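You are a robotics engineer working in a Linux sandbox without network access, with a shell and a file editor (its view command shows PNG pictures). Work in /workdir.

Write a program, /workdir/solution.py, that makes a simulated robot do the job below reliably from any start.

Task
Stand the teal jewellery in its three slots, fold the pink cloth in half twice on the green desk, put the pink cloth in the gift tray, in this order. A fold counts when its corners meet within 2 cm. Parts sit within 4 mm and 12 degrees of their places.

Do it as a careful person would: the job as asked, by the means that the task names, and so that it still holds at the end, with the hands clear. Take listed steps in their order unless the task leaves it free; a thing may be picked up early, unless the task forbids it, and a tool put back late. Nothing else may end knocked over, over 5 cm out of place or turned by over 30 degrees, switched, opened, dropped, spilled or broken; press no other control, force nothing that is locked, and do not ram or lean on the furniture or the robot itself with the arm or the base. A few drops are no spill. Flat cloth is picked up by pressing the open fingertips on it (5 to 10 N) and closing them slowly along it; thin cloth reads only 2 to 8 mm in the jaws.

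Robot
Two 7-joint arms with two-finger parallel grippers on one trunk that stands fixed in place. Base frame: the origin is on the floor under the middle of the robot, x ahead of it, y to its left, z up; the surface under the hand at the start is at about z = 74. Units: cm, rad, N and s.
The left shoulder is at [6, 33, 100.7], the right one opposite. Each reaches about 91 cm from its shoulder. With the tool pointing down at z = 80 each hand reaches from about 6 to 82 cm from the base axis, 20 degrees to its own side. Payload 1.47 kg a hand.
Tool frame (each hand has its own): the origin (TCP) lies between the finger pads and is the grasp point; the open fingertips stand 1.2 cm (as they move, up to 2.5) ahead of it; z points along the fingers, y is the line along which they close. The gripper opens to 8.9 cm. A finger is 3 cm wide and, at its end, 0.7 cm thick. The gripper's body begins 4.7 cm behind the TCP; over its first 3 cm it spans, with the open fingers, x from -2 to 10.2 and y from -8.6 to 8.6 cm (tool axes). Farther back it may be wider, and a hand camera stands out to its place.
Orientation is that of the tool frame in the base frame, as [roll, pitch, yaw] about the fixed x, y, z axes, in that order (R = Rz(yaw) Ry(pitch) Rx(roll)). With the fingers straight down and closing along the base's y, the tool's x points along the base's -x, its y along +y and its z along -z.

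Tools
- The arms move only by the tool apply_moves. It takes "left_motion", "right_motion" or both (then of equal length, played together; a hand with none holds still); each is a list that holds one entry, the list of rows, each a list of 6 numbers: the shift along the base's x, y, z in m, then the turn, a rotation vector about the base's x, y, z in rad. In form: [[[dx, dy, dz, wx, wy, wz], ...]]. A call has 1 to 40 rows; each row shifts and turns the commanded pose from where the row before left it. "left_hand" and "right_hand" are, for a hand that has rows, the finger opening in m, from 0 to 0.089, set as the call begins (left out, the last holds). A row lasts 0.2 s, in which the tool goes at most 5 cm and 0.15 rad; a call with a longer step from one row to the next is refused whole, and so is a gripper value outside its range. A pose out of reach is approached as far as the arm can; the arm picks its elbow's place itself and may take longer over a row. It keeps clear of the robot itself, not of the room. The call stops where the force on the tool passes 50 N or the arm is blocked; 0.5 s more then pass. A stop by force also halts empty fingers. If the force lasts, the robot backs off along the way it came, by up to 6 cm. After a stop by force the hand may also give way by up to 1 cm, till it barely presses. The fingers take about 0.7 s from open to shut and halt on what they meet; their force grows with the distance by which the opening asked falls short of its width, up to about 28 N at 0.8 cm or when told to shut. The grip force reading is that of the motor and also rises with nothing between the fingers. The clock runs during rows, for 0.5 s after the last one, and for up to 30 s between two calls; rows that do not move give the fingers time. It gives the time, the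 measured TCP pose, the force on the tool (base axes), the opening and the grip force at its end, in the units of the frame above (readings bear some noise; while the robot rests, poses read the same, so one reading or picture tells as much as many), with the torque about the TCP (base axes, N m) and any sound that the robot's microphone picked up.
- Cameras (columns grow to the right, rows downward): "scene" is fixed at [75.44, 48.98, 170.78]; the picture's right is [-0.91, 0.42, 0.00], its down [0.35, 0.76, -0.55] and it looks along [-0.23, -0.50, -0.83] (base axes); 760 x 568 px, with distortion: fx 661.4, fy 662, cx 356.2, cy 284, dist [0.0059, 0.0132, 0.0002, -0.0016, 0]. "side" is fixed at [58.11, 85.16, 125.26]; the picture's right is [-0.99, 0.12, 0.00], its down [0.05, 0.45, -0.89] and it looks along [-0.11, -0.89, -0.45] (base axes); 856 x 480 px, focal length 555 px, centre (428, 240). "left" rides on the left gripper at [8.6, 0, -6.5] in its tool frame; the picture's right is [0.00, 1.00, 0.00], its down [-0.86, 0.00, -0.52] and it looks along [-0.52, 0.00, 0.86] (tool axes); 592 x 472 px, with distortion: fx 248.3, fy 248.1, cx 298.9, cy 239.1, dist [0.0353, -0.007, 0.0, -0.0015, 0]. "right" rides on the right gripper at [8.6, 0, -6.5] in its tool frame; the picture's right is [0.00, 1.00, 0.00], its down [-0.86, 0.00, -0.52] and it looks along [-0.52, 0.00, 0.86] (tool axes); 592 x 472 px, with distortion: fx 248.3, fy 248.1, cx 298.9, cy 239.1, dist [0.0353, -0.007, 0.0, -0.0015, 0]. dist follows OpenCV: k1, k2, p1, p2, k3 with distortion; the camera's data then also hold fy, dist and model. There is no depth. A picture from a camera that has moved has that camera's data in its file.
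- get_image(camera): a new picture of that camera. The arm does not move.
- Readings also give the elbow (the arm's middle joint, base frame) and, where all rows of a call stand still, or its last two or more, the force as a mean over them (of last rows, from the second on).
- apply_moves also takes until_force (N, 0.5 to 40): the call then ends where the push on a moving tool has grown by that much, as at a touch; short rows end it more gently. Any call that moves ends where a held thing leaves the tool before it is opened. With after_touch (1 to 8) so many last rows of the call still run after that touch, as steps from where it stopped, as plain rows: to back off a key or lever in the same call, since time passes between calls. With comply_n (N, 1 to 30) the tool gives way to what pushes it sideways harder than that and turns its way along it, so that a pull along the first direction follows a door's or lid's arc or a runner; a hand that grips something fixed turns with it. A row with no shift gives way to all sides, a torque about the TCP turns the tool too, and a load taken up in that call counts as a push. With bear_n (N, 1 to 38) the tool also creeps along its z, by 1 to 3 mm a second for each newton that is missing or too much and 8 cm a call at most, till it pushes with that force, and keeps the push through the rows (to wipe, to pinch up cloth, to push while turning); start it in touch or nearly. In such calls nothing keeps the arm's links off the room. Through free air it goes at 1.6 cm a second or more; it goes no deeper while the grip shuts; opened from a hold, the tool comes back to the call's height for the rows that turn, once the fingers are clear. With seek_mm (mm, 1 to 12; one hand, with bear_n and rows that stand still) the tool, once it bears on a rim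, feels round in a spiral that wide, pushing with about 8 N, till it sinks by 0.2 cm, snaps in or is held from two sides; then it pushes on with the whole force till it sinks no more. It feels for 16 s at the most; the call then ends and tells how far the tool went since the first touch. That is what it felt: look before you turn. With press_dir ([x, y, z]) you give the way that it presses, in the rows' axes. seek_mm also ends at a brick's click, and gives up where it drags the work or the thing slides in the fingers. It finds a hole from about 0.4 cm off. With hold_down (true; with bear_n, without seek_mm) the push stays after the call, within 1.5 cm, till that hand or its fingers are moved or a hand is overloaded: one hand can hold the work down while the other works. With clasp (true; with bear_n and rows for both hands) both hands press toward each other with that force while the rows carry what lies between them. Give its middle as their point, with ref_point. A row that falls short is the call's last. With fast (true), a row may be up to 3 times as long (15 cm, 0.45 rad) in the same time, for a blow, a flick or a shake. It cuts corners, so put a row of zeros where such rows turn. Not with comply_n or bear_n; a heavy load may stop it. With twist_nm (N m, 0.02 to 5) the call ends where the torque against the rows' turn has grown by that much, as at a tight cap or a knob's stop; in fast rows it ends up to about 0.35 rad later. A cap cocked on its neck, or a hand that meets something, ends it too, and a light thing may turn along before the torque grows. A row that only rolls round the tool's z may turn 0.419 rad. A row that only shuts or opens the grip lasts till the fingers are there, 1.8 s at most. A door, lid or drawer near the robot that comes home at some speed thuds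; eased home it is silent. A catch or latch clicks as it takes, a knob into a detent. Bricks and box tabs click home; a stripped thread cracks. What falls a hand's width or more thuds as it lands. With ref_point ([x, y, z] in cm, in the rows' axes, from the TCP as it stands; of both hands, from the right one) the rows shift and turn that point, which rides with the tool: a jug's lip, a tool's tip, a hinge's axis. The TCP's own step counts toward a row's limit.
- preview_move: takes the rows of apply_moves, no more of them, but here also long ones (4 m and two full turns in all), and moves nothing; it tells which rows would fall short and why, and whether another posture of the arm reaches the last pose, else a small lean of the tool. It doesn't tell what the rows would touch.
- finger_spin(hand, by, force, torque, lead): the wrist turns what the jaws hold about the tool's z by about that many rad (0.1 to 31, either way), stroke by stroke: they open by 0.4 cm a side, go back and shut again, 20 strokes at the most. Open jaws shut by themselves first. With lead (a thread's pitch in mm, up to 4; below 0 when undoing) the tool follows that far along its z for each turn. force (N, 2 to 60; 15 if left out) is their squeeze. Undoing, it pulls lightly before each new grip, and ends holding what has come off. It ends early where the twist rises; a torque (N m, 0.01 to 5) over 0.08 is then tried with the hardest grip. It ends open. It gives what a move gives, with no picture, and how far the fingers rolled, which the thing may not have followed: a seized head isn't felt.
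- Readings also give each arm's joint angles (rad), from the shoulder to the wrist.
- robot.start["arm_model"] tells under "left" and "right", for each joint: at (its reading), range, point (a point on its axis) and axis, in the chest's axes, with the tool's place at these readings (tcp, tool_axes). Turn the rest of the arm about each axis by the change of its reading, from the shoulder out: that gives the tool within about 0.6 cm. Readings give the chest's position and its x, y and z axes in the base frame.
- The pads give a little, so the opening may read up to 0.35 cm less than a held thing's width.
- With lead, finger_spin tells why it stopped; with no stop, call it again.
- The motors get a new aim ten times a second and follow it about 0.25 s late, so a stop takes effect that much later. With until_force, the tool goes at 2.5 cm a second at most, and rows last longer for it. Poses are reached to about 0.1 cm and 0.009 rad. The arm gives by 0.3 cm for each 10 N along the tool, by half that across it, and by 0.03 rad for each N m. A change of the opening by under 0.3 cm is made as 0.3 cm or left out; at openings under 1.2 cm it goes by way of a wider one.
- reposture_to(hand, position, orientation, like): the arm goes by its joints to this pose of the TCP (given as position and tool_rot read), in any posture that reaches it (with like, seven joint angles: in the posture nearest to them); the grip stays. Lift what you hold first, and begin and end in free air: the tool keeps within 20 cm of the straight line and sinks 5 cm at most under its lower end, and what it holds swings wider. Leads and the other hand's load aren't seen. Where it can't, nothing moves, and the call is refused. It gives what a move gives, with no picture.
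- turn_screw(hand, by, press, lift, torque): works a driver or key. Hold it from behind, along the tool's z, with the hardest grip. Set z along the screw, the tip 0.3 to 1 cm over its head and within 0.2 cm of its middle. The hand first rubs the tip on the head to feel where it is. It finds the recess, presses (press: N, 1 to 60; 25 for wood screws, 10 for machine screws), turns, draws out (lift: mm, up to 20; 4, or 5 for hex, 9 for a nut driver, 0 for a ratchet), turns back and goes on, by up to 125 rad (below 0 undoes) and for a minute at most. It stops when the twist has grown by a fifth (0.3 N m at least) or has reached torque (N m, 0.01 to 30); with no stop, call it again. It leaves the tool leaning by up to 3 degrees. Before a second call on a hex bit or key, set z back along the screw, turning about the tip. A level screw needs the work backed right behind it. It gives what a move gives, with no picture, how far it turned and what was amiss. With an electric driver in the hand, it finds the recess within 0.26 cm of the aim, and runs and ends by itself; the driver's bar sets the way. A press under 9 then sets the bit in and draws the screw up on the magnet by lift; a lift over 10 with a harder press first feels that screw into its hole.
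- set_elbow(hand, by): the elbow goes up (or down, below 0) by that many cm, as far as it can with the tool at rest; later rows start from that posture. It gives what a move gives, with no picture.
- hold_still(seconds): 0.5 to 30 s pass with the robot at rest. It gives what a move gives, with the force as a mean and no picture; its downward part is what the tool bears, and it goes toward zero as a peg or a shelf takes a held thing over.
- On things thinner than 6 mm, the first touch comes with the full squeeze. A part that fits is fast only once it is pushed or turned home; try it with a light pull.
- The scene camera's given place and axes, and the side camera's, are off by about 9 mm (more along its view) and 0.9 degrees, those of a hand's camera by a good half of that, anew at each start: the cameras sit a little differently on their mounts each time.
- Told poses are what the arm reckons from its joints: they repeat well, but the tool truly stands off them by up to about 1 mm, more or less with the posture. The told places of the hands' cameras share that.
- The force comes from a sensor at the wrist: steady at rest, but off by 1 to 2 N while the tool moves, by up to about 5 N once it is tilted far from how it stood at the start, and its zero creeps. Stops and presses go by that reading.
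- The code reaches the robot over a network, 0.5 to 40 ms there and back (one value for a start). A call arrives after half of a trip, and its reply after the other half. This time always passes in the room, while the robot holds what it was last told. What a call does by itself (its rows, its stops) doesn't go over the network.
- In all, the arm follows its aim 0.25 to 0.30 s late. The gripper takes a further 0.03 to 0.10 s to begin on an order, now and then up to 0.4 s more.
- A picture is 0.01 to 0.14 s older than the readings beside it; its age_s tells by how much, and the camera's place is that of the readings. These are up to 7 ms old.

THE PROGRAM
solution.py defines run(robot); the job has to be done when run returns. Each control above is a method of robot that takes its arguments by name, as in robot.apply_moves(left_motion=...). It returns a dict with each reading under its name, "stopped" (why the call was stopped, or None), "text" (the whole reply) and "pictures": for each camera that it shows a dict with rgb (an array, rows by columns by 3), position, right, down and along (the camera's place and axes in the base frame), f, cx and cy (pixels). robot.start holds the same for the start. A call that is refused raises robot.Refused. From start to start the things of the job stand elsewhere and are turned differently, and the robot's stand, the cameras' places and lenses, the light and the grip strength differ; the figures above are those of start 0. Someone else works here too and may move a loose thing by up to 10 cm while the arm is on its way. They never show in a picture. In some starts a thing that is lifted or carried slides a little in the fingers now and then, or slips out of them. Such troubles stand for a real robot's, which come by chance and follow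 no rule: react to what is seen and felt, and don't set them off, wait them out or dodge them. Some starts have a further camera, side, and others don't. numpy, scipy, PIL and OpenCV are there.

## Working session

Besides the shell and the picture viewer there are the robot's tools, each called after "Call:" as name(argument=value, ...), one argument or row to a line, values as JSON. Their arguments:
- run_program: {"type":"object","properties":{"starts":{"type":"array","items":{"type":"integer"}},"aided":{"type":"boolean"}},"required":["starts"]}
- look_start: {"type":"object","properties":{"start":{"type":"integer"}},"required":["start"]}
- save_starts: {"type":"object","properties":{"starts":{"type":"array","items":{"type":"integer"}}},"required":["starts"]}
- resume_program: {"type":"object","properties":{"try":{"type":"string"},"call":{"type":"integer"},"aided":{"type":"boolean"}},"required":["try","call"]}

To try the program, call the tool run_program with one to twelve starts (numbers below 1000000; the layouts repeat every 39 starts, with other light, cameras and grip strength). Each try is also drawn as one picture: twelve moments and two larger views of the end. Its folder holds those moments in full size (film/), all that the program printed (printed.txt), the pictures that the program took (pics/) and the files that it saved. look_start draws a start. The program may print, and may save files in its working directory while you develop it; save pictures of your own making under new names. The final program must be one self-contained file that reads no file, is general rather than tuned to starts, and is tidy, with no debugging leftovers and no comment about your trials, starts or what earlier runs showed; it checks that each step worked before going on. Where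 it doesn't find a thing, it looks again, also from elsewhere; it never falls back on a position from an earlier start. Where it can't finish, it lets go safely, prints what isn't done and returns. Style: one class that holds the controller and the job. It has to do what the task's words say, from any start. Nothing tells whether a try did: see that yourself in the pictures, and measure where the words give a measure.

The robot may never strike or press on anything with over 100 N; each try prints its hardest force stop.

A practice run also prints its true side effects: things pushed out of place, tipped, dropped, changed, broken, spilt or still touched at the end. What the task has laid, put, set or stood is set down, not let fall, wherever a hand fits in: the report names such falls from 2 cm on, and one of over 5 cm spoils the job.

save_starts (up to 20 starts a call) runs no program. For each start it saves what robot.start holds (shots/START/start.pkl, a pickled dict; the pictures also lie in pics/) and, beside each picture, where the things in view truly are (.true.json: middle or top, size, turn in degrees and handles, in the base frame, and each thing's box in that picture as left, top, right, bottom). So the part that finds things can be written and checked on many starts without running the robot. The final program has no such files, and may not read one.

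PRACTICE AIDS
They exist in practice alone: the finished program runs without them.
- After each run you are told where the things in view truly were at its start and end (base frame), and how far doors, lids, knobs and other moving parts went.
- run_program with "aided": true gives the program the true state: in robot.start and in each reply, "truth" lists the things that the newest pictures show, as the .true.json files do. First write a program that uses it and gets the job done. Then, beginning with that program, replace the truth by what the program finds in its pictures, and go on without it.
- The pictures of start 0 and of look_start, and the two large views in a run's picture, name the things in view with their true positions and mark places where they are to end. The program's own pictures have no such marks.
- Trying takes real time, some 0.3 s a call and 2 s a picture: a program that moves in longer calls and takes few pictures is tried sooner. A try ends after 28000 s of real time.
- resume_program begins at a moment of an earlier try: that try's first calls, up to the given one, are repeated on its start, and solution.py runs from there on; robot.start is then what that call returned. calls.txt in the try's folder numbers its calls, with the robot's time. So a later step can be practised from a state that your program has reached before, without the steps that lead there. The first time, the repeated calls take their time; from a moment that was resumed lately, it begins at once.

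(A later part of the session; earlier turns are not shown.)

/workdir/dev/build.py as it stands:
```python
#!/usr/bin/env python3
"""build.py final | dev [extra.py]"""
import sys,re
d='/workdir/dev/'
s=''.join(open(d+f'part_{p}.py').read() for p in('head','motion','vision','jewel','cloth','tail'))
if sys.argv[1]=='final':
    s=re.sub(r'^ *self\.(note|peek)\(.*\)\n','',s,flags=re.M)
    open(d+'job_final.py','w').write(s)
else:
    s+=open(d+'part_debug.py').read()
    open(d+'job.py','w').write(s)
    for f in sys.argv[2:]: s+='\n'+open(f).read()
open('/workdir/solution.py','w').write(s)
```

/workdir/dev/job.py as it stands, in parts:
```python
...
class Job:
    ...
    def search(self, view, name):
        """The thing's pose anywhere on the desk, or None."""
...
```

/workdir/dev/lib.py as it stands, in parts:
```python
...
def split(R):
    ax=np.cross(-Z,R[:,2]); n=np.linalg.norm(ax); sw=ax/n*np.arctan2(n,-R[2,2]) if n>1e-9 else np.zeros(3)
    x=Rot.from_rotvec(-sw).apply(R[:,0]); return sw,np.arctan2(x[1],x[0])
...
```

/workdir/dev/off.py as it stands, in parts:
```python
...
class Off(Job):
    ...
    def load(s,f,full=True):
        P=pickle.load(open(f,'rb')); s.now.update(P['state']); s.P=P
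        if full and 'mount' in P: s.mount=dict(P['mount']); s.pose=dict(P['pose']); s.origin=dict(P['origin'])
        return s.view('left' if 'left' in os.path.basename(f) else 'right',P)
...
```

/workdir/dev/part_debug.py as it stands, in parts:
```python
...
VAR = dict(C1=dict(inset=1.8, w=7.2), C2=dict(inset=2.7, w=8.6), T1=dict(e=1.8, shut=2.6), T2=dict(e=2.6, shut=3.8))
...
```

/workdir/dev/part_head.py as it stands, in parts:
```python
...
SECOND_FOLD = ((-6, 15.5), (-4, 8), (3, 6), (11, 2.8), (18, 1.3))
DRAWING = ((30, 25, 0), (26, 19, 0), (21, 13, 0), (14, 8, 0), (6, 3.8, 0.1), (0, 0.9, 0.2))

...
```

```bash
cd /workdir; sed -i 's/(6, 3.8, 0.1), (0, 0.9, 0.2))/(6, 3.8, 0.15), (0, 1.3, 0.35))/' dev/part_head.py; python3 dev/build.py dev dev/x43.py; python3 - <<'E'
import glob,cv2,numpy as np
rows=[]
for r in (640,679,601):
    f=sorted(glob.glob(f'/workdir/runs/126_start{r}/c*_top.jpg'))[2:6]
    rows.append(np.hstack([cv2.resize(cv2.imread(x),(330,330)) for x in f]))
cv2.imwrite('/workdir/view/a.png',np.vstack(rows))
E
sed -n '/def pair_score/,/def choose_spot/p;/def lay_out/,/def spread_by_one/p' dev/part_cloth.py
```

```text
    def pair_score(self, outline, left, right, held):
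        """How likely two tips are the ends of one hem; the two that were held last are put behind others."""
        round_trip, between = 0.2 * len(outline), abs(left["along"] - right["along"])
        score = left["merit"] + right["merit"] - 0.4 * max(min(between, round_trip - between) - 30, 0)
        score += 0.8 * (np.cross(left["point"] - right["point"], outline.mean(0) - right["point"])[2] > 0)
        score -= 3 * (len(held) == 2 and all(min(np.linalg.norm(tip["point"] - p) for p in held) < 7
                                             for tip in (left, right)))
        return score + self.chance.normal(0, 0.25)

    def choose_pair(self, outline, held, inset):
        """The tool poses within the two tips that are most likely the ends of one hem, or None."""
        for pair in sorted(permutations(self.tips(outline), 2), key=lambda pair: -self.pair_score(outline, *pair, held)):
            poses = self.plan_pair({hand: tip["point"] + inset * tip["inward"] for hand, tip in zip(SIDE, pair)})
            if poses:
                self.note("pair", 0, "x", *(tip["point"][:2] for tip in pair))
                return poses
        return None

    def choose_spot(self, outline):
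    def lay_out(self, grips, path, end):
        """Draw the hanging cloth along a path, then down to `end`, and smooth it out there."""
        ends = ({hand: self.plan_pinch(hand, end - [back, aside, 0] + narrow * offset, facing)
                 for hand, (offset, facing) in grips.items()}
                for narrow in (1, 0.8) for back in range(0, 15, 2) for aside in (0, 2, -2))
        poses = next((poses for poses in ends if None not in poses.values()), None)
        if poses is None:
            self.carry([self.bench() + [15, 0, 30], self.bench() + [15, 0, 2]], grips, step=2.5)
            return
        end = np.mean([at(p + TIP * axes[:, 2], DESK_Z) for p, axes in poses.values()], 0)
        if self.carry(path[:1], grips, step=2.5):
            self.call("hold_still", seconds=0.5)
            self.peek()
            back = unit(heading(path[-1] - end))
            if self.carry([*path[1:], end + 3 * back + 2.5 * UP], grips, step=2):
                self.hover(poses, 1.2)
                self.smooth_out(poses, {hand: offset - 12 * back for hand, (offset, _) in grips.items()})

    def spread_by_one(self, hand):
```

View /workdir/view/a.png

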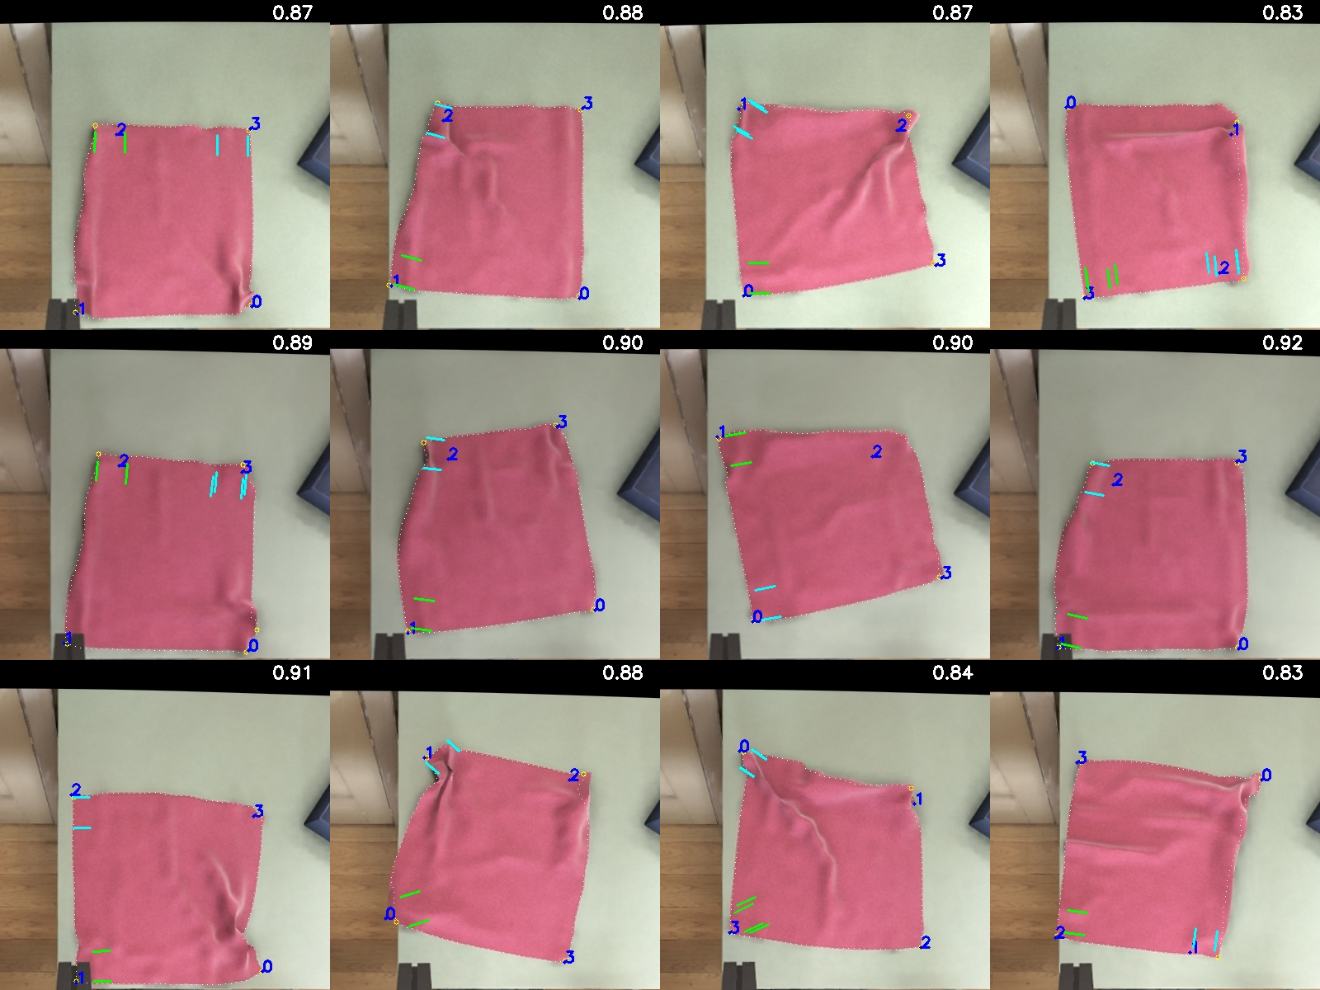

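Call:
run_program(
  starts=[648,652,682,691,721,730,565,604,570,616,574,577],
  aided=true,
)

```text
start 648: the program ran to its end; ended at 445 s after 240 calls; force stops 0; side effects: none; picture: runs/127_start648/film.png
truly, at the start (base frame, cm): blue gift tray middle [60.5, -39.5, 75.4], turned 18.0 degrees; teal resin bangle middle [42.6, 9.2, 78.2], turned 124.0 degrees; teal resin ring middle [46.7, 3.1, 76.5], turned 124.0 degrees; teal resin pendant middle [49.7, -1.3, 76.7], turned 124.0 degrees; pink cloth middle [64.7, 2.7, 75.5], its own corners [[70.2, -6.0, 74.1], [60.1, -1.4, 74.1], [66.4, 15.5, 74.1], [68.8, 13.3, 74.1]], 27% lying open; green desk top [59.9, -16.2, 74.0], turned -90.0 degrees; gift tray top [61.7, -43.0, 74.4], turned 18.0 degrees; jewellery rest middle [45.5, 4.9, 75.0], turned -56.0 degrees
truly, at the end (base frame, cm): blue gift tray middle [60.5, -39.5, 75.4], turned 18.0 degrees; teal resin bangle middle [40.6, -32.9, 78.2], turned 94.0 degrees; teal resin ring middle [41.1, -40.6, 76.5], turned 94.0 degrees; teal resin pendant middle [41.5, -45.9, 76.7], turned 94.0 degrees; pink cloth middle [63.0, -41.7, 75.4], its own corners [[56.2, -48.7, 74.9], [57.3, -48.9, 75.2], [57.4, -50.4, 74.5], [58.0, -48.9, 75.2]], 21% lying open; green desk top [59.9, -16.2, 74.0], turned -90.0 degrees; gift tray top [61.7, -43.0, 74.4], turned 18.0 degrees; jewellery rest middle [41.0, -38.6, 75.0], turned -86.0 degrees
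truly, parts that move: door lever turns from 0 (shut) to 40 (open) degrees: -0 at the start, -0 to -0 on the way, -0 at the end
0.26 .78 .88 .88 .89 .99 1.01 F1=0.4 b0.4 F2=2.4 b1.6 T1 E=1.9 b0.9 C2 .22 P=2.1

start 652: the program ran to its end; ended at 444 s after 240 calls; force stops 0; side effects: none; picture: runs/127_start652/film.png
truly, at the start (base frame, cm): blue gift tray middle [60.8, -22.6, 75.4], turned -87.0 degrees; teal resin bangle middle [44.7, 15.6, 78.2], turned 114.0 degrees; teal resin ring middle [47.7, 8.8, 76.5], turned 114.0 degrees; teal resin pendant middle [49.8, 3.9, 76.7], turned 114.0 degrees; pink cloth middle [64.2, 14.6, 75.9], its own corners [[70.9, 2.9, 74.1], [61.6, 11.3, 74.0], [66.2, 25.7, 74.1], [61.0, 23.4, 76.0]], 23% lying open; green desk top [59.9, -16.2, 74.0], turned -90.0 degrees; gift tray top [57.1, -22.8, 74.4], turned -87.0 degrees; jewellery rest middle [46.8, 10.8, 75.0], turned -66.0 degrees
truly, at the end (base frame, cm): blue gift tray middle [60.8, -22.6, 75.4], turned -87.0 degrees; teal resin bangle middle [40.3, -27.4, 78.2], turned 98.0 degrees; teal resin ring middle [41.3, -34.7, 76.5], turned 98.0 degrees; teal resin pendant middle [42.1, -39.8, 76.7], turned 98.0 degrees; pink cloth middle [58.1, -23.5, 75.7], its own corners [[53.9, -15.6, 74.7], [55.3, -14.7, 74.8], [54.8, -14.3, 74.7], [54.1, -15.2, 74.7]], 18% lying open; green desk top [59.9, -16.2, 74.0], turned -90.0 degrees; gift tray top [57.1, -22.8, 74.4], turned -87.0 degrees; jewellery rest middle [41.0, -32.6, 75.0], turned -82.0 degrees
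truly, parts that move: door lever turns from 0 (shut) to 40 (open) degrees: -0 at the start, -0 to -0 on the way, -0 at the end
0.21 .55 .9 .94 .95 .99 1.0 F1=0.6 b0.5 F2=0.9 b0.3 T2 E=1.2 b0.3 C2 .18 P=1.7x

start 682: the program ran to its end; ended at 378 s after 198 calls; force stops 0; side effects: none; picture: runs/127_start682/film.png
truly, at the start (base frame, cm): blue gift tray middle [60.0, -41.0, 75.4], turned -141.0 degrees; teal resin bangle middle [48.5, 9.8, 78.2], turned 62.0 degrees; teal resin ring middle [45.0, 3.3, 76.5], turned 62.0 degrees; teal resin pendant middle [42.5, -1.4, 76.7], turned 62.0 degrees; pink cloth middle [65.9, 0.9, 75.9], its own corners [[66.3, -8.5, 74.1], [59.4, 1.6, 75.1], [71.8, 9.8, 74.1], [66.8, 7.7, 76.1]], 20% lying open; green desk top [59.9, -16.2, 74.0], turned -90.0 degrees; gift tray top [57.7, -38.1, 74.4], turned -141.0 degrees; jewellery rest middle [46.0, 5.2, 75.0], turned -118.0 degrees
truly, at the end (base frame, cm): blue gift tray middle [60.0, -41.0, 75.4], turned -141.0 degrees; teal resin bangle middle [51.5, -20.8, 78.2], turned 32.0 degrees; teal resin ring middle [45.3, -24.7, 76.5], turned 32.0 degrees; teal resin pendant middle [40.7, -27.5, 76.7], turned 32.0 degrees; pink cloth middle [49.9, 10.8, 74.3], its own corners [[36.2, -3.8, 74.1], [37.1, 24.9, 74.1], [64.3, 25.3, 74.1], [61.1, 0.0, 74.1]], 86% lying open; green desk top [59.9, -16.2, 74.0], turned -90.0 degrees; gift tray top [57.7, -38.1, 74.4], turned -141.0 degrees; jewellery rest middle [47.1, -23.6, 75.0], turned -148.0 degrees
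truly, parts that move: door lever turns from 0 (shut) to 40 (open) degrees: -0 at the start, -0 to -0 on the way, -0 at the end
0.18 .55 .85 .88 .88 .88

start 691: the program ran to its end; ended at 493 s after 266 calls; force stops 0; side effects: none; picture: runs/127_start691/film.png
truly, at the start (base frame, cm): blue gift tray middle [60.8, -22.6, 75.4], turned -87.0 degrees; teal resin bangle middle [44.7, 15.6, 78.2], turned 114.0 degrees; teal resin ring middle [47.7, 8.8, 76.5], turned 114.0 degrees; teal resin pendant middle [49.8, 3.9, 76.7], turned 114.0 degrees; pink cloth middle [64.2, 14.6, 75.9], its own corners [[70.9, 2.9, 74.1], [61.6, 11.3, 74.0], [66.2, 25.7, 74.1], [61.0, 23.4, 76.0]], 23% lying open; green desk top [59.9, -16.2, 74.0], turned -90.0 degrees; gift tray top [57.1, -22.8, 74.4], turned -87.0 degrees; jewellery rest middle [46.8, 10.8, 75.0], turned -66.0 degrees
truly, at the end (base frame, cm): blue gift tray middle [60.8, -22.6, 75.4], turned -87.0 degrees; teal resin bangle middle [40.2, -27.6, 78.2], turned 99.0 degrees; teal resin ring middle [41.4, -34.9, 76.5], turned 99.0 degrees; teal resin pendant middle [42.2, -40.2, 76.7], turned 99.0 degrees; pink cloth middle [59.4, -24.3, 75.8], its own corners [[55.3, -16.5, 74.6], [54.9, -17.1, 74.6], [55.7, -14.8, 74.5], [52.0, -17.7, 74.8]], 20% lying open; green desk top [59.9, -16.2, 74.0], turned -90.0 degrees; gift tray top [57.1, -22.8, 74.4], turned -87.0 degrees; jewellery rest middle [41.0, -32.8, 75.0], turned -81.0 degrees
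truly, parts that move: door lever turns from 0 (shut) to 40 (open) degrees: -0 at the start, -0 to -0 on the way, -0 at the end
0.2 .53 .92 .98 .98 1.01 F1=0.7 b0.4 F2=2.2 b1.3 T1 E=1.2 b0.3 C2 D=4.5 b0.3 T2 E=3.8 b0.5 C1 D=5.1 b0.3 T1 E=5.0 b0.3 C2 .2 P=4.7x

start 721: the program ran to its end; ended at 492 s after 263 calls; force stops 0; side effects: none; picture: runs/127_start721/film.png
truly, at the start (base frame, cm): blue gift tray middle [60.0, -41.0, 75.4], turned -141.0 degrees; teal resin bangle middle [48.5, 9.8, 78.2], turned 62.0 degrees; teal resin ring middle [45.0, 3.3, 76.5], turned 62.0 degrees; teal resin pendant middle [42.5, -1.4, 76.7], turned 62.0 degrees; pink cloth middle [65.9, 0.9, 75.9], its own corners [[66.3, -8.5, 74.1], [59.4, 1.6, 75.1], [71.8, 9.8, 74.1], [66.8, 7.7, 76.1]], 20% lying open; green desk top [59.9, -16.2, 74.0], turned -90.0 degrees; gift tray top [57.7, -38.1, 74.4], turned -141.0 degrees; jewellery rest middle [46.0, 5.2, 75.0], turned -118.0 degrees
truly, at the end (base frame, cm): blue gift tray middle [60.0, -41.0, 75.4], turned -141.0 degrees; teal resin bangle middle [51.5, -20.8, 78.2], turned 32.0 degrees; teal resin ring middle [45.3, -24.7, 76.5], turned 32.0 degrees; teal resin pendant middle [40.7, -27.6, 76.7], turned 32.0 degrees; pink cloth middle [60.2, -38.2, 76.2], its own corners [[52.0, -37.8, 74.5], [52.1, -36.0, 74.5], [50.5, -38.2, 74.8], [50.4, -38.4, 74.5]], 20% lying open; green desk top [59.9, -16.2, 74.0], turned -90.0 degrees; gift tray top [57.7, -38.1, 74.4], turned -141.0 degrees; jewellery rest middle [47.1, -23.6, 75.0], turned -148.0 degrees
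truly, parts that move: door lever turns from 0 (shut) to 40 (open) degrees: -0 at the start, -0 to -0 on the way, -0 at the end
0.18 .48 .86 .93 .98 F1=0.9 b0.8 F2=3.5 b1.3 T1 E=3.0 b0.8 C1 D=3.0 b1.0 T2 E=2.4 b0.6 C2 D=2.7 b0.8 T1 E=2.5 b0.3 C1 .19 P=2.9x

start 730: the program ran to its end; ended at 495 s after 277 calls; force stops 0; side effects: none; picture: runs/127_start730/film.png
truly, at the start (base frame, cm): blue gift tray middle [60.8, -22.6, 75.4], turned -87.0 degrees; teal resin bangle middle [44.7, 15.6, 78.2], turned 114.0 degrees; teal resin ring middle [47.7, 8.8, 76.5], turned 114.0 degrees; teal resin pendant middle [49.8, 3.9, 76.7], turned 114.0 degrees; pink cloth middle [64.2, 14.6, 75.9], its own corners [[70.9, 2.9, 74.1], [61.6, 11.3, 74.0], [66.2, 25.7, 74.1], [61.0, 23.4, 76.0]], 23% lying open; green desk top [59.9, -16.2, 74.0], turned -90.0 degrees; gift tray top [57.1, -22.8, 74.4], turned -87.0 degrees; jewellery rest middle [46.8, 10.8, 75.0], turned -66.0 degrees
truly, at the end (base frame, cm): blue gift tray middle [60.8, -22.6, 75.4], turned -87.0 degrees; teal resin bangle middle [40.2, -27.4, 78.2], turned 99.0 degrees; teal resin ring middle [41.4, -34.7, 76.5], turned 99.0 degrees; teal resin pendant middle [42.1, -40.0, 76.7], turned 99.0 degrees; pink cloth middle [59.4, -25.2, 75.8], its own corners [[52.0, -18.8, 74.7], [52.1, -18.9, 74.7], [52.7, -17.9, 74.5], [52.7, -18.6, 74.5]], 18% lying open; green desk top [59.9, -16.2, 74.0], turned -90.0 degrees; gift tray top [57.1, -22.8, 74.4], turned -87.0 degrees; jewellery rest middle [41.0, -32.6, 75.0], turned -81.0 degrees
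0.21 .53 .97 .98 .97 .98 .98 .99 1.0 1.02 F1=0.6 b0.2 F2=3.0 b1.7 T2 E=2.0 b0.4 C1 D=1.5 b1.1 T1 E=1.2 b0.5 C2 .18 P=1.2x

start 565: the program ran to its end; ended at 494 s after 272 calls; force stops 0; side effects: none; picture: runs/127_start565/film.png
truly, at the start (base frame, cm): blue gift tray middle [60.0, -41.0, 75.4], turned -141.0 degrees; teal resin bangle middle [48.5, 9.8, 78.2], turned 62.0 degrees; teal resin ring middle [45.0, 3.3, 76.5], turned 62.0 degrees; teal resin pendant middle [42.5, -1.4, 76.7], turned 62.0 degrees; pink cloth middle [65.9, 0.9, 75.9], its own corners [[66.3, -8.5, 74.1], [59.4, 1.6, 75.1], [71.8, 9.8, 74.1], [66.8, 7.7, 76.1]], 20% lying open; green desk top [59.9, -16.2, 74.0], turned -90.0 degrees; gift tray top [57.7, -38.1, 74.4], turned -141.0 degrees; jewellery rest middle [46.0, 5.2, 75.0], turned -118.0 degrees
truly, at the end (base frame, cm): blue gift tray middle [60.0, -41.0, 75.4], turned -141.0 degrees; teal resin bangle middle [51.5, -20.7, 78.2], turned 32.0 degrees; teal resin ring middle [45.3, -24.7, 76.5], turned 32.0 degrees; teal resin pendant middle [40.7, -27.5, 76.7], turned 32.0 degrees; pink cloth middle [60.7, -38.5, 75.7], its own corners [[50.7, -34.8, 74.9], [51.6, -37.3, 74.4], [51.5, -37.4, 75.0], [51.5, -37.7, 74.8]], 20% lying open; green desk top [59.9, -16.2, 74.0], turned -90.0 degrees; gift tray top [57.7, -38.1, 74.4], turned -141.0 degrees; jewellery rest middle [47.1, -23.5, 75.0], turned -148.0 degrees
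truly, parts that move: door lever turns from 0 (shut) to 40 (open) degrees: -0 at the start, -0 to -0 on the way, -0 at the end
0.17 .52 .95 .93 .94 .94 .94 .94 1.0 F1=0.7 b0.4 F2=2.0 b1.1 T1 E=1.8 b0.6 C2 D=2.7 b1.1 T2 E=2.3 b0.5 C1 .2 P=3.0x

start 604: the program ran to its end; ended at 354 s after 195 calls; force stops 1, the hardest at 50 N; side effects: none; picture: runs/127_start604/film.png
truly, at the start (base frame, cm): blue gift tray middle [60.0, -41.0, 75.4], turned -141.0 degrees; teal resin bangle middle [48.5, 9.8, 78.2], turned 62.0 degrees; teal resin ring middle [45.0, 3.3, 76.5], turned 62.0 degrees; teal resin pendant middle [42.5, -1.4, 76.7], turned 62.0 degrees; pink cloth middle [65.9, 0.9, 75.9], its own corners [[66.3, -8.5, 74.1], [59.4, 1.6, 75.1], [71.8, 9.8, 74.1], [66.8, 7.7, 76.1]], 20% lying open; green desk top [59.9, -16.2, 74.0], turned -90.0 degrees; gift tray top [57.7, -38.1, 74.4], turned -141.0 degrees; jewellery rest middle [46.0, 5.2, 75.0], turned -118.0 degrees
truly, at the end (base frame, cm): blue gift tray middle [60.0, -41.0, 75.4], turned -141.0 degrees; teal resin bangle middle [57.2, -18.9, 78.2], turned 2.0 degrees; teal resin ring middle [49.3, -19.2, 76.5], turned 2.0 degrees; teal resin pendant middle [44.1, -19.4, 76.7], turned 3.0 degrees; pink cloth middle [52.3, 6.8, 74.8], its own corners [[54.6, 9.3, 74.1], [49.0, 13.5, 74.1], [39.9, -4.5, 76.1], [50.9, 16.9, 74.1]], 39% lying open; green desk top [59.9, -16.2, 74.0], turned -90.0 degrees; gift tray top [57.7, -38.1, 74.4], turned -141.0 degrees; jewellery rest middle [51.5, -19.1, 75.0], turned -178.0 degrees
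truly, parts that move: door lever turns from 0 (shut) to 40 (open) degrees: -0 at the start, -0 to -0 on the way, -0 at the end
0.18 .48 .36 .38 .41 .43

start 570: the program ran to its end; ended at 368 s after 215 calls; force stops 0; side effects: none; picture: runs/127_start570/film.png
truly, at the start (base frame, cm): blue gift tray middle [60.5, -39.5, 75.4], turned 18.0 degrees; teal resin bangle middle [42.6, 9.2, 78.2], turned 124.0 degrees; teal resin ring middle [46.7, 3.1, 76.5], turned 124.0 degrees; teal resin pendant middle [49.7, -1.3, 76.7], turned 124.0 degrees; pink cloth middle [64.7, 2.7, 75.5], its own corners [[70.2, -6.0, 74.1], [60.1, -1.4, 74.1], [66.4, 15.5, 74.1], [68.8, 13.3, 74.1]], 27% lying open; green desk top [59.9, -16.2, 74.0], turned -90.0 degrees; gift tray top [61.7, -43.0, 74.4], turned 18.0 degrees; jewellery rest middle [45.5, 4.9, 75.0], turned -56.0 degrees
truly, at the end (base frame, cm): blue gift tray middle [60.5, -39.5, 75.4], turned 18.0 degrees; teal resin bangle middle [40.6, -33.5, 78.2], turned 94.0 degrees; teal resin ring middle [41.1, -40.9, 76.5], turned 94.0 degrees; teal resin pendant middle [41.5, -46.2, 76.7], turned 94.0 degrees; pink cloth middle [54.2, 1.0, 74.2], its own corners [[40.0, -9.1, 74.1], [39.6, 14.2, 74.1], [65.9, 12.7, 74.1], [69.3, -7.3, 74.1]], 86% lying open; green desk top [59.9, -16.2, 74.0], turned -90.0 degrees; gift tray top [61.7, -43.0, 74.4], turned 18.0 degrees; jewellery rest middle [41.0, -38.7, 75.0], turned -86.0 degrees; door lever middle [87.2, 46.2, 102.1], turned to -0.0 degrees (shut 0.0, open 40.0)
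truly, parts that move: door lever turns from 0 (shut) to 40 (open) degrees: -0 at the start, -0 to -0 on the way, -0 at the end
0.26 .81 .86 .94 .96 .96 .95 .96 .96

start 616: the program ran to its end; ended at 497 s after 275 calls; force stops 0; side effects: none; picture: runs/127_start616/film.png
truly, at the start (base frame, cm): blue gift tray middle [56.5, -36.8, 75.4], turned -7.0 degrees; teal resin bangle middle [48.3, 17.1, 78.2], turned 73.0 degrees; teal resin ring middle [46.1, 10.0, 76.5], turned 73.0 degrees; teal resin pendant middle [44.5, 4.9, 76.7], turned 73.0 degrees; pink cloth middle [61.5, 12.2, 75.7], its own corners [[62.5, 1.9, 74.1], [55.5, 10.9, 74.2], [65.6, 21.6, 74.1], [68.3, 19.9, 74.1]], 25% lying open; green desk top [59.9, -11.2, 74.0], turned -90.0 degrees; gift tray top [56.1, -40.5, 74.4], turned -7.0 degrees; jewellery rest middle [46.7, 12.1, 75.0], turned -107.0 degrees
truly, at the end (base frame, cm): blue gift tray middle [56.7, -36.9, 75.4], turned -7.0 degrees; teal resin bangle middle [39.7, -17.5, 78.2], turned 88.0 degrees; teal resin ring middle [39.4, -25.2, 76.5], turned 88.0 degrees; teal resin pendant middle [39.2, -30.7, 76.7], turned 88.0 degrees; pink cloth middle [58.4, -38.5, 75.5], its own corners [[49.9, -43.2, 74.6], [49.9, -41.6, 74.8], [49.8, -42.9, 74.7], [50.0, -42.1, 74.5]], 18% lying open; green desk top [59.9, -11.2, 74.0], turned -90.0 degrees; gift tray top [56.2, -40.6, 74.4], turned -7.0 degrees; jewellery rest middle [39.5, -23.2, 75.0], turned -92.0 degrees
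truly, parts that move: door lever turns from 0 (shut) to 40 (open) degrees: -0 at the start, -0 to -0 on the way, -0 at the end
0.24 .87 .97 .99 1.01 F1=0.8 b0.4 F2=0.7 b0.2 T2 E=0.8 b0.2 C2 D=0.8 b0.8 T1 E=0.7 b0.6 C1 D=2.4 b1.0 T2 E=2.2 b0.8 C2 D=1.6 b0.6 T1 E=1.6 b0.5 C1 .18 P=1.6x

start 574: the program ran to its end; ended at 458 s after 256 calls; force stops 0; side effects: none; picture: runs/127_start574/film.png
truly, at the start (base frame, cm): blue gift tray middle [60.8, -22.6, 75.4], turned -87.0 degrees; teal resin bangle middle [44.7, 15.6, 78.2], turned 114.0 degrees; teal resin ring middle [47.7, 8.8, 76.5], turned 114.0 degrees; teal resin pendant middle [49.8, 3.9, 76.7], turned 114.0 degrees; pink cloth middle [64.2, 14.6, 75.9], its own corners [[70.9, 2.9, 74.1], [61.6, 11.3, 74.0], [66.2, 25.7, 74.1], [61.0, 23.4, 76.0]], 23% lying open; green desk top [59.9, -16.2, 74.0], turned -90.0 degrees; gift tray top [57.1, -22.8, 74.4], turned -87.0 degrees; jewellery rest middle [46.8, 10.8, 75.0], turned -66.0 degrees
truly, at the end (base frame, cm): blue gift tray middle [60.8, -22.6, 75.4], turned -87.0 degrees; teal resin bangle middle [40.2, -27.0, 78.2], turned 99.0 degrees; teal resin ring middle [41.5, -34.8, 76.5], turned 99.0 degrees; teal resin pendant middle [42.3, -39.9, 76.7], turned 99.0 degrees; pink cloth middle [57.5, -23.9, 75.5], its own corners [[51.8, -17.4, 75.4], [52.8, -17.4, 74.6], [50.4, -15.9, 74.7], [52.5, -17.4, 75.3]], 20% lying open; green desk top [59.9, -16.2, 74.0], turned -90.0 degrees; gift tray top [57.1, -22.8, 74.4], turned -87.0 degrees; jewellery rest middle [41.1, -32.7, 75.0], turned -81.0 degrees
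truly, parts that move: door lever turns from 0 (shut) to 40 (open) degrees: -0 at the start, -0 to -0 on the way, -0 at the end
0.21 .62 .97 .99 .99 1.01 F1=0.4 b0.7 F2=1.6 b1.0 T2 E=1.2 b0.2 C2 D=2.6 b0.5 T1 E=2.4 b0.4 C1 D=2.3 b0.5 T2 E=2.2 b0.3 C2 .2 P=2.8

start 577: the program ran to its end; ended at 453 s after 242 calls; force stops 0; side effects: none; picture: runs/127_start577/film.png
truly, at the start (base frame, cm): blue gift tray middle [56.5, -36.8, 75.4], turned -7.0 degrees; teal resin bangle middle [48.3, 17.1, 78.2], turned 73.0 degrees; teal resin ring middle [46.1, 10.0, 76.5], turned 73.0 degrees; teal resin pendant middle [44.5, 4.9, 76.7], turned 73.0 degrees; pink cloth middle [61.5, 12.2, 75.7], its own corners [[62.5, 1.9, 74.1], [55.5, 10.9, 74.2], [65.6, 21.6, 74.1], [68.3, 19.9, 74.1]], 25% lying open; green desk top [59.9, -11.2, 74.0], turned -90.0 degrees; gift tray top [56.1, -40.5, 74.4], turned -7.0 degrees; jewellery rest middle [46.7, 12.1, 75.0], turned -107.0 degrees
truly, at the end (base frame, cm): blue gift tray middle [56.5, -36.8, 75.4], turned -7.0 degrees; teal resin bangle middle [39.6, -17.9, 78.2], turned 88.0 degrees; teal resin ring middle [39.3, -25.4, 76.5], turned 88.0 degrees; teal resin pendant middle [39.1, -30.7, 76.7], turned 88.0 degrees; pink cloth middle [58.0, -39.0, 75.5], its own corners [[49.5, -44.4, 74.5], [53.4, -46.5, 74.5], [49.4, -44.3, 74.7], [50.4, -45.0, 74.5]], 21% lying open; green desk top [59.9, -11.2, 74.0], turned -90.0 degrees; gift tray top [56.1, -40.5, 74.4], turned -7.0 degrees; jewellery rest middle [39.4, -23.2, 75.0], turned -92.0 degrees
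truly, parts that move: door lever turns from 0 (shut) to 40 (open) degrees: -0 at the start, -0 to -0 on the way, -0 at the end
0.24 .87 .89 .9 .98 .98 F1=0.4 b0.2 F2=2.8 b2.1 T2 E=2.3 b1.6 C1 D=4.7 b1.6 T1 E=3.0 b1.7 C2 .22 P=4.6
```

```bash
cd /workdir; python3 - <<'E'
import glob,cv2,numpy as np,pickle,re,ast
ims=[]
def g(C): return np.linalg.norm(C[:,None]-C,axis=2).max()
for run in sorted(glob.glob('/workdir/runs/127_*')):
    L=[l for l in open(run+'/log.txt') if not l.startswith('   ')]; st=None; var=''
    for l in L:
        if ' VAR ' in l: var=l.split()[-1]
        m=re.search(r'R (desk_carry|pack) begin',l)
        if m: st=m[1]; pk=[]; before=g(top)
        if st and 'peek' in l: pk.append(np.array(ast.literal_eval(re.search(r'\[\[.*?\]\]',l)[0])))
        if ' TOP ' in l:
            top=np.array(ast.literal_eval(re.search(r'\[\[.*?\]\]',l)[0]))
            if st:
                k=int(re.search(r' TOP (\d+)',l)[1]); f=f'{run}/c{k:02d}_top'
                P=pickle.load(open(f+'.pkl','rb')); im=cv2.imread(f+'.jpg'); o=P['outline']; c=np.array([P['pose']['desk'][0],o[:,1].mean()]); m=o.mean(0)
                x,y=int((c[1]+25-m[1])*8),int((c[0]+25-m[0])*8)
                im=cv2.copyMakeBorder(im,150,150,150,150,0)[y+50:y+250,x+50:x+250].copy()
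                cv2.putText(im,f'{run[-3:]} {var} {before:.1f}>{g(top):.1f}',(2,14),0,.5,(0,255,255),1); ims.append(im)
                d=top.mean(0)-m; d[2]=0; d/=np.linalg.norm(d); n=np.cross([0,0,1],d); X=top-top.mean(0)
                print(run[-3:],var,st[0],f'{before:.1f} |',*[f'{g(p):.1f}' for p in pk],'along',(X@d).round(1),'side',(X@n).round(1),'hang z',(pk[1][:,2]-pk[1][:,2].mean()).round(1)); st=None
while len(ims)%7: ims.append(ims[0]*0)
cv2.imwrite('/workdir/view/a.png',np.vstack([np.hstack(ims[i:i+7]) for i in range(0,len(ims),7)]))
E
grep -h "passed its limit" -B4 runs/127_start604/log.txt | cut -c1-170
```

```text
565 C2 d 1.8 | 2.4 6.2 2.7 2.7 along [ 0.8 -0.1 -0.3 -0.4] side [-0.8 -1.4  1.1  1.2] hang z [-1.  -2.8  2.6  1.3]
565 C1 p 2.3 | 2.5 4.1 3.1 3.0 along [ 0.9 -0.3 -0.3 -0.3] side [-1.9  0.5  0.6  0.9] hang z [-1.5 -1.1  1.8  0.8]
574 C2 d 1.2 | 1.2 3.3 2.7 2.6 along [ 0.4 -1.2  0.9 -0.2] side [-0.3 -0.   1.4 -1. ] hang z [ 0.6 -0.5 -1.4  1.2]
574 C1 d 2.4 | 2.4 4.4 2.3 2.3 along [ 0.  -1.   1.3 -0.3] side [ 0.  -0.   0.6 -0.6] hang z [ 0.8  0.  -2.4  1.4]
574 C2 p 2.2 | 2.3 3.5 2.8 2.8 along [-0.3 -0.9  1.8 -0.7] side [ 0.3 -0.5  0.5 -0.3] hang z [ 0.7  0.1 -2.   1.3]
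577 C1 d 2.3 | 2.7 8.0 4.8 4.7 along [ 0.1 -0.5  0.1  0.3] side [-0.9  2.5 -2.1  0.5] hang z [-0.4 -1.3  1.6  0.1]
577 C2 p 3.0 | 3.8 4.5 4.6 4.6 along [ 0.5 -1.1  0.5  0.2] side [-1.3  2.9 -1.4 -0.2] hang z [-0.9 -0.2  1.   0.1]
616 C2 d 0.8 | 1.0 2.3 0.9 0.8 along [-0.2 -0.3  0.5  0. ] side [ 0.4 -0.1 -0.1 -0.3] hang z [-0.8  0.8 -0.1 -0.1]
616 C1 d 0.7 | 0.7 3.3 2.4 2.4 along [ 0.  -0.3  0.4 -0.2] side [ 1.5 -0.8 -0.1 -0.7] hang z [-0.9  1.  -0.1  0.1]
616 C2 d 2.2 | 2.5 2.4 1.4 1.6 along [ 0.1 -0.4  0.3 -0.1] side [ 0.8 -0.7  0.3 -0.5] hang z [-1.1  1.  -0.1  0.2]
616 C1 p 1.6 | 1.8 2.0 1.6 1.6 along [ 0.3 -0.3  0.3 -0.2] side [ 0.7 -0.8  0.4 -0.3] hang z [-1.   0.8  0.   0.1]
648 C2 p 1.9 | 2.1 3.2 2.3 2.1 along [ 0.2 -0.3  0.8 -0.7] side [-1.1 -0.1  0.9  0.4] hang z [ 0.3 -0.1 -1.4  1.1]
652 C2 p 1.2 | 1.0 3.7 1.7 1.7 along [-0.4 -0.   0.5 -0.1] side [ 0.8 -0.8 -0.5  0.5] hang z [-0.9  1.4  0.2 -0.6]
691 C2 d 1.2 | 1.4 5.6 4.6 4.5 along [-0.  -0.2  0.9 -0.6] side [-1.1 -0.7 -1.2  3. ] hang z [ 1.7  0.9 -0.6 -2. ]
691 C1 d 3.8 | 4.0 4.7 5.3 5.1 along [-0.  -0.3  0.8 -0.4] side [-1.3 -0.7 -1.5  3.5] hang z [ 1.3  1.  -0.3 -2. ]
691 C2 p 5.0 | 5.4 3.8 4.9 4.7 along [-0.4 -0.7  0.9  0.2] side [-0.7 -0.1 -1.9  2.7] hang z [ 1.2  0.9 -0.4 -1.7]
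721 C1 d 3.0 | 3.2 2.5 2.9 3.0 along [-0.3 -0.9  0.7  0.5] side [-1.7 -0.   0.5  1.2] hang z [ 0.2 -0.7  0.8 -0.2]
721 C2 d 2.4 | 2.5 3.5 2.8 2.7 along [-1.  -0.7  0.9  0.8] side [ 0.  -1.3  0.4  0.9] hang z [ 0.9 -1.9  0.9  0.2]
721 C1 p 2.5 | 2.3 3.0 2.9 2.9 along [-0.8 -0.7  0.7  0.8] side [ 0.1 -1.7  0.7  0.9] hang z [ 0.7 -0.7  0.6 -0.6]
730 C1 d 2.0 | 1.8 3.3 1.5 1.5 along [ 0.1  0.   0.2 -0.3] side [-0.2  0.4 -0.8  0.6] hang z [ 1.4  0.5 -0.7 -1.1]
730 C2 p 1.2 | 1.2 2.6 1.2 1.2 along [ 0.1 -0.   0.2 -0.3] side [ 0.4  0.4 -0.7 -0.2] hang z [ 1.1  0.1 -0.5 -0.9]
     86.9 #52 apply l n3 [68.63  8.98 77.95] F [ 0.1  0.1 -0.1] w 0.28 28.4 q [ 0.46  0.92 -0.15  1.22  0.16  1.02  0.02] 
  86.9 #52 PINCH ['left'] 0.28
     92.9 #53 apply l n27 [ 44.92  18.98 107.81] F [-0.3  0.  -0.5] w 0.28 27.7 q [ 0.52 -0.23 -0.16  1.96 -0.03  1.4   0.37] 
     92.9 #53 apply r n27 [ 44.99   3.47 108.24] F [-0.1  0.3 -0.3] w 0.23 4.2 q [ 0.57  0.22  0.21  1.44 -0.04  1.5   1.83] 
     95.1 #54 apply l n40 [ 44.98  20.72 107.9 ] F [-0.1 -0.4  0. ] w 0.28 27.9 q [ 0.56 -0.25 -0.23  1.97 -0.04  1.41  0.35] stopped in row 9 (right hand): the force on 
     95.1 #54 apply r n40 [ 44.92   1.74 108.31] F [-0.3  0.1  0. ] w 0.23 3.8 q [ 0.55  0.17  0.2   1.5  -0.03  1.49  1.8 ] stopped in row 9 (right hand): the force on t
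```

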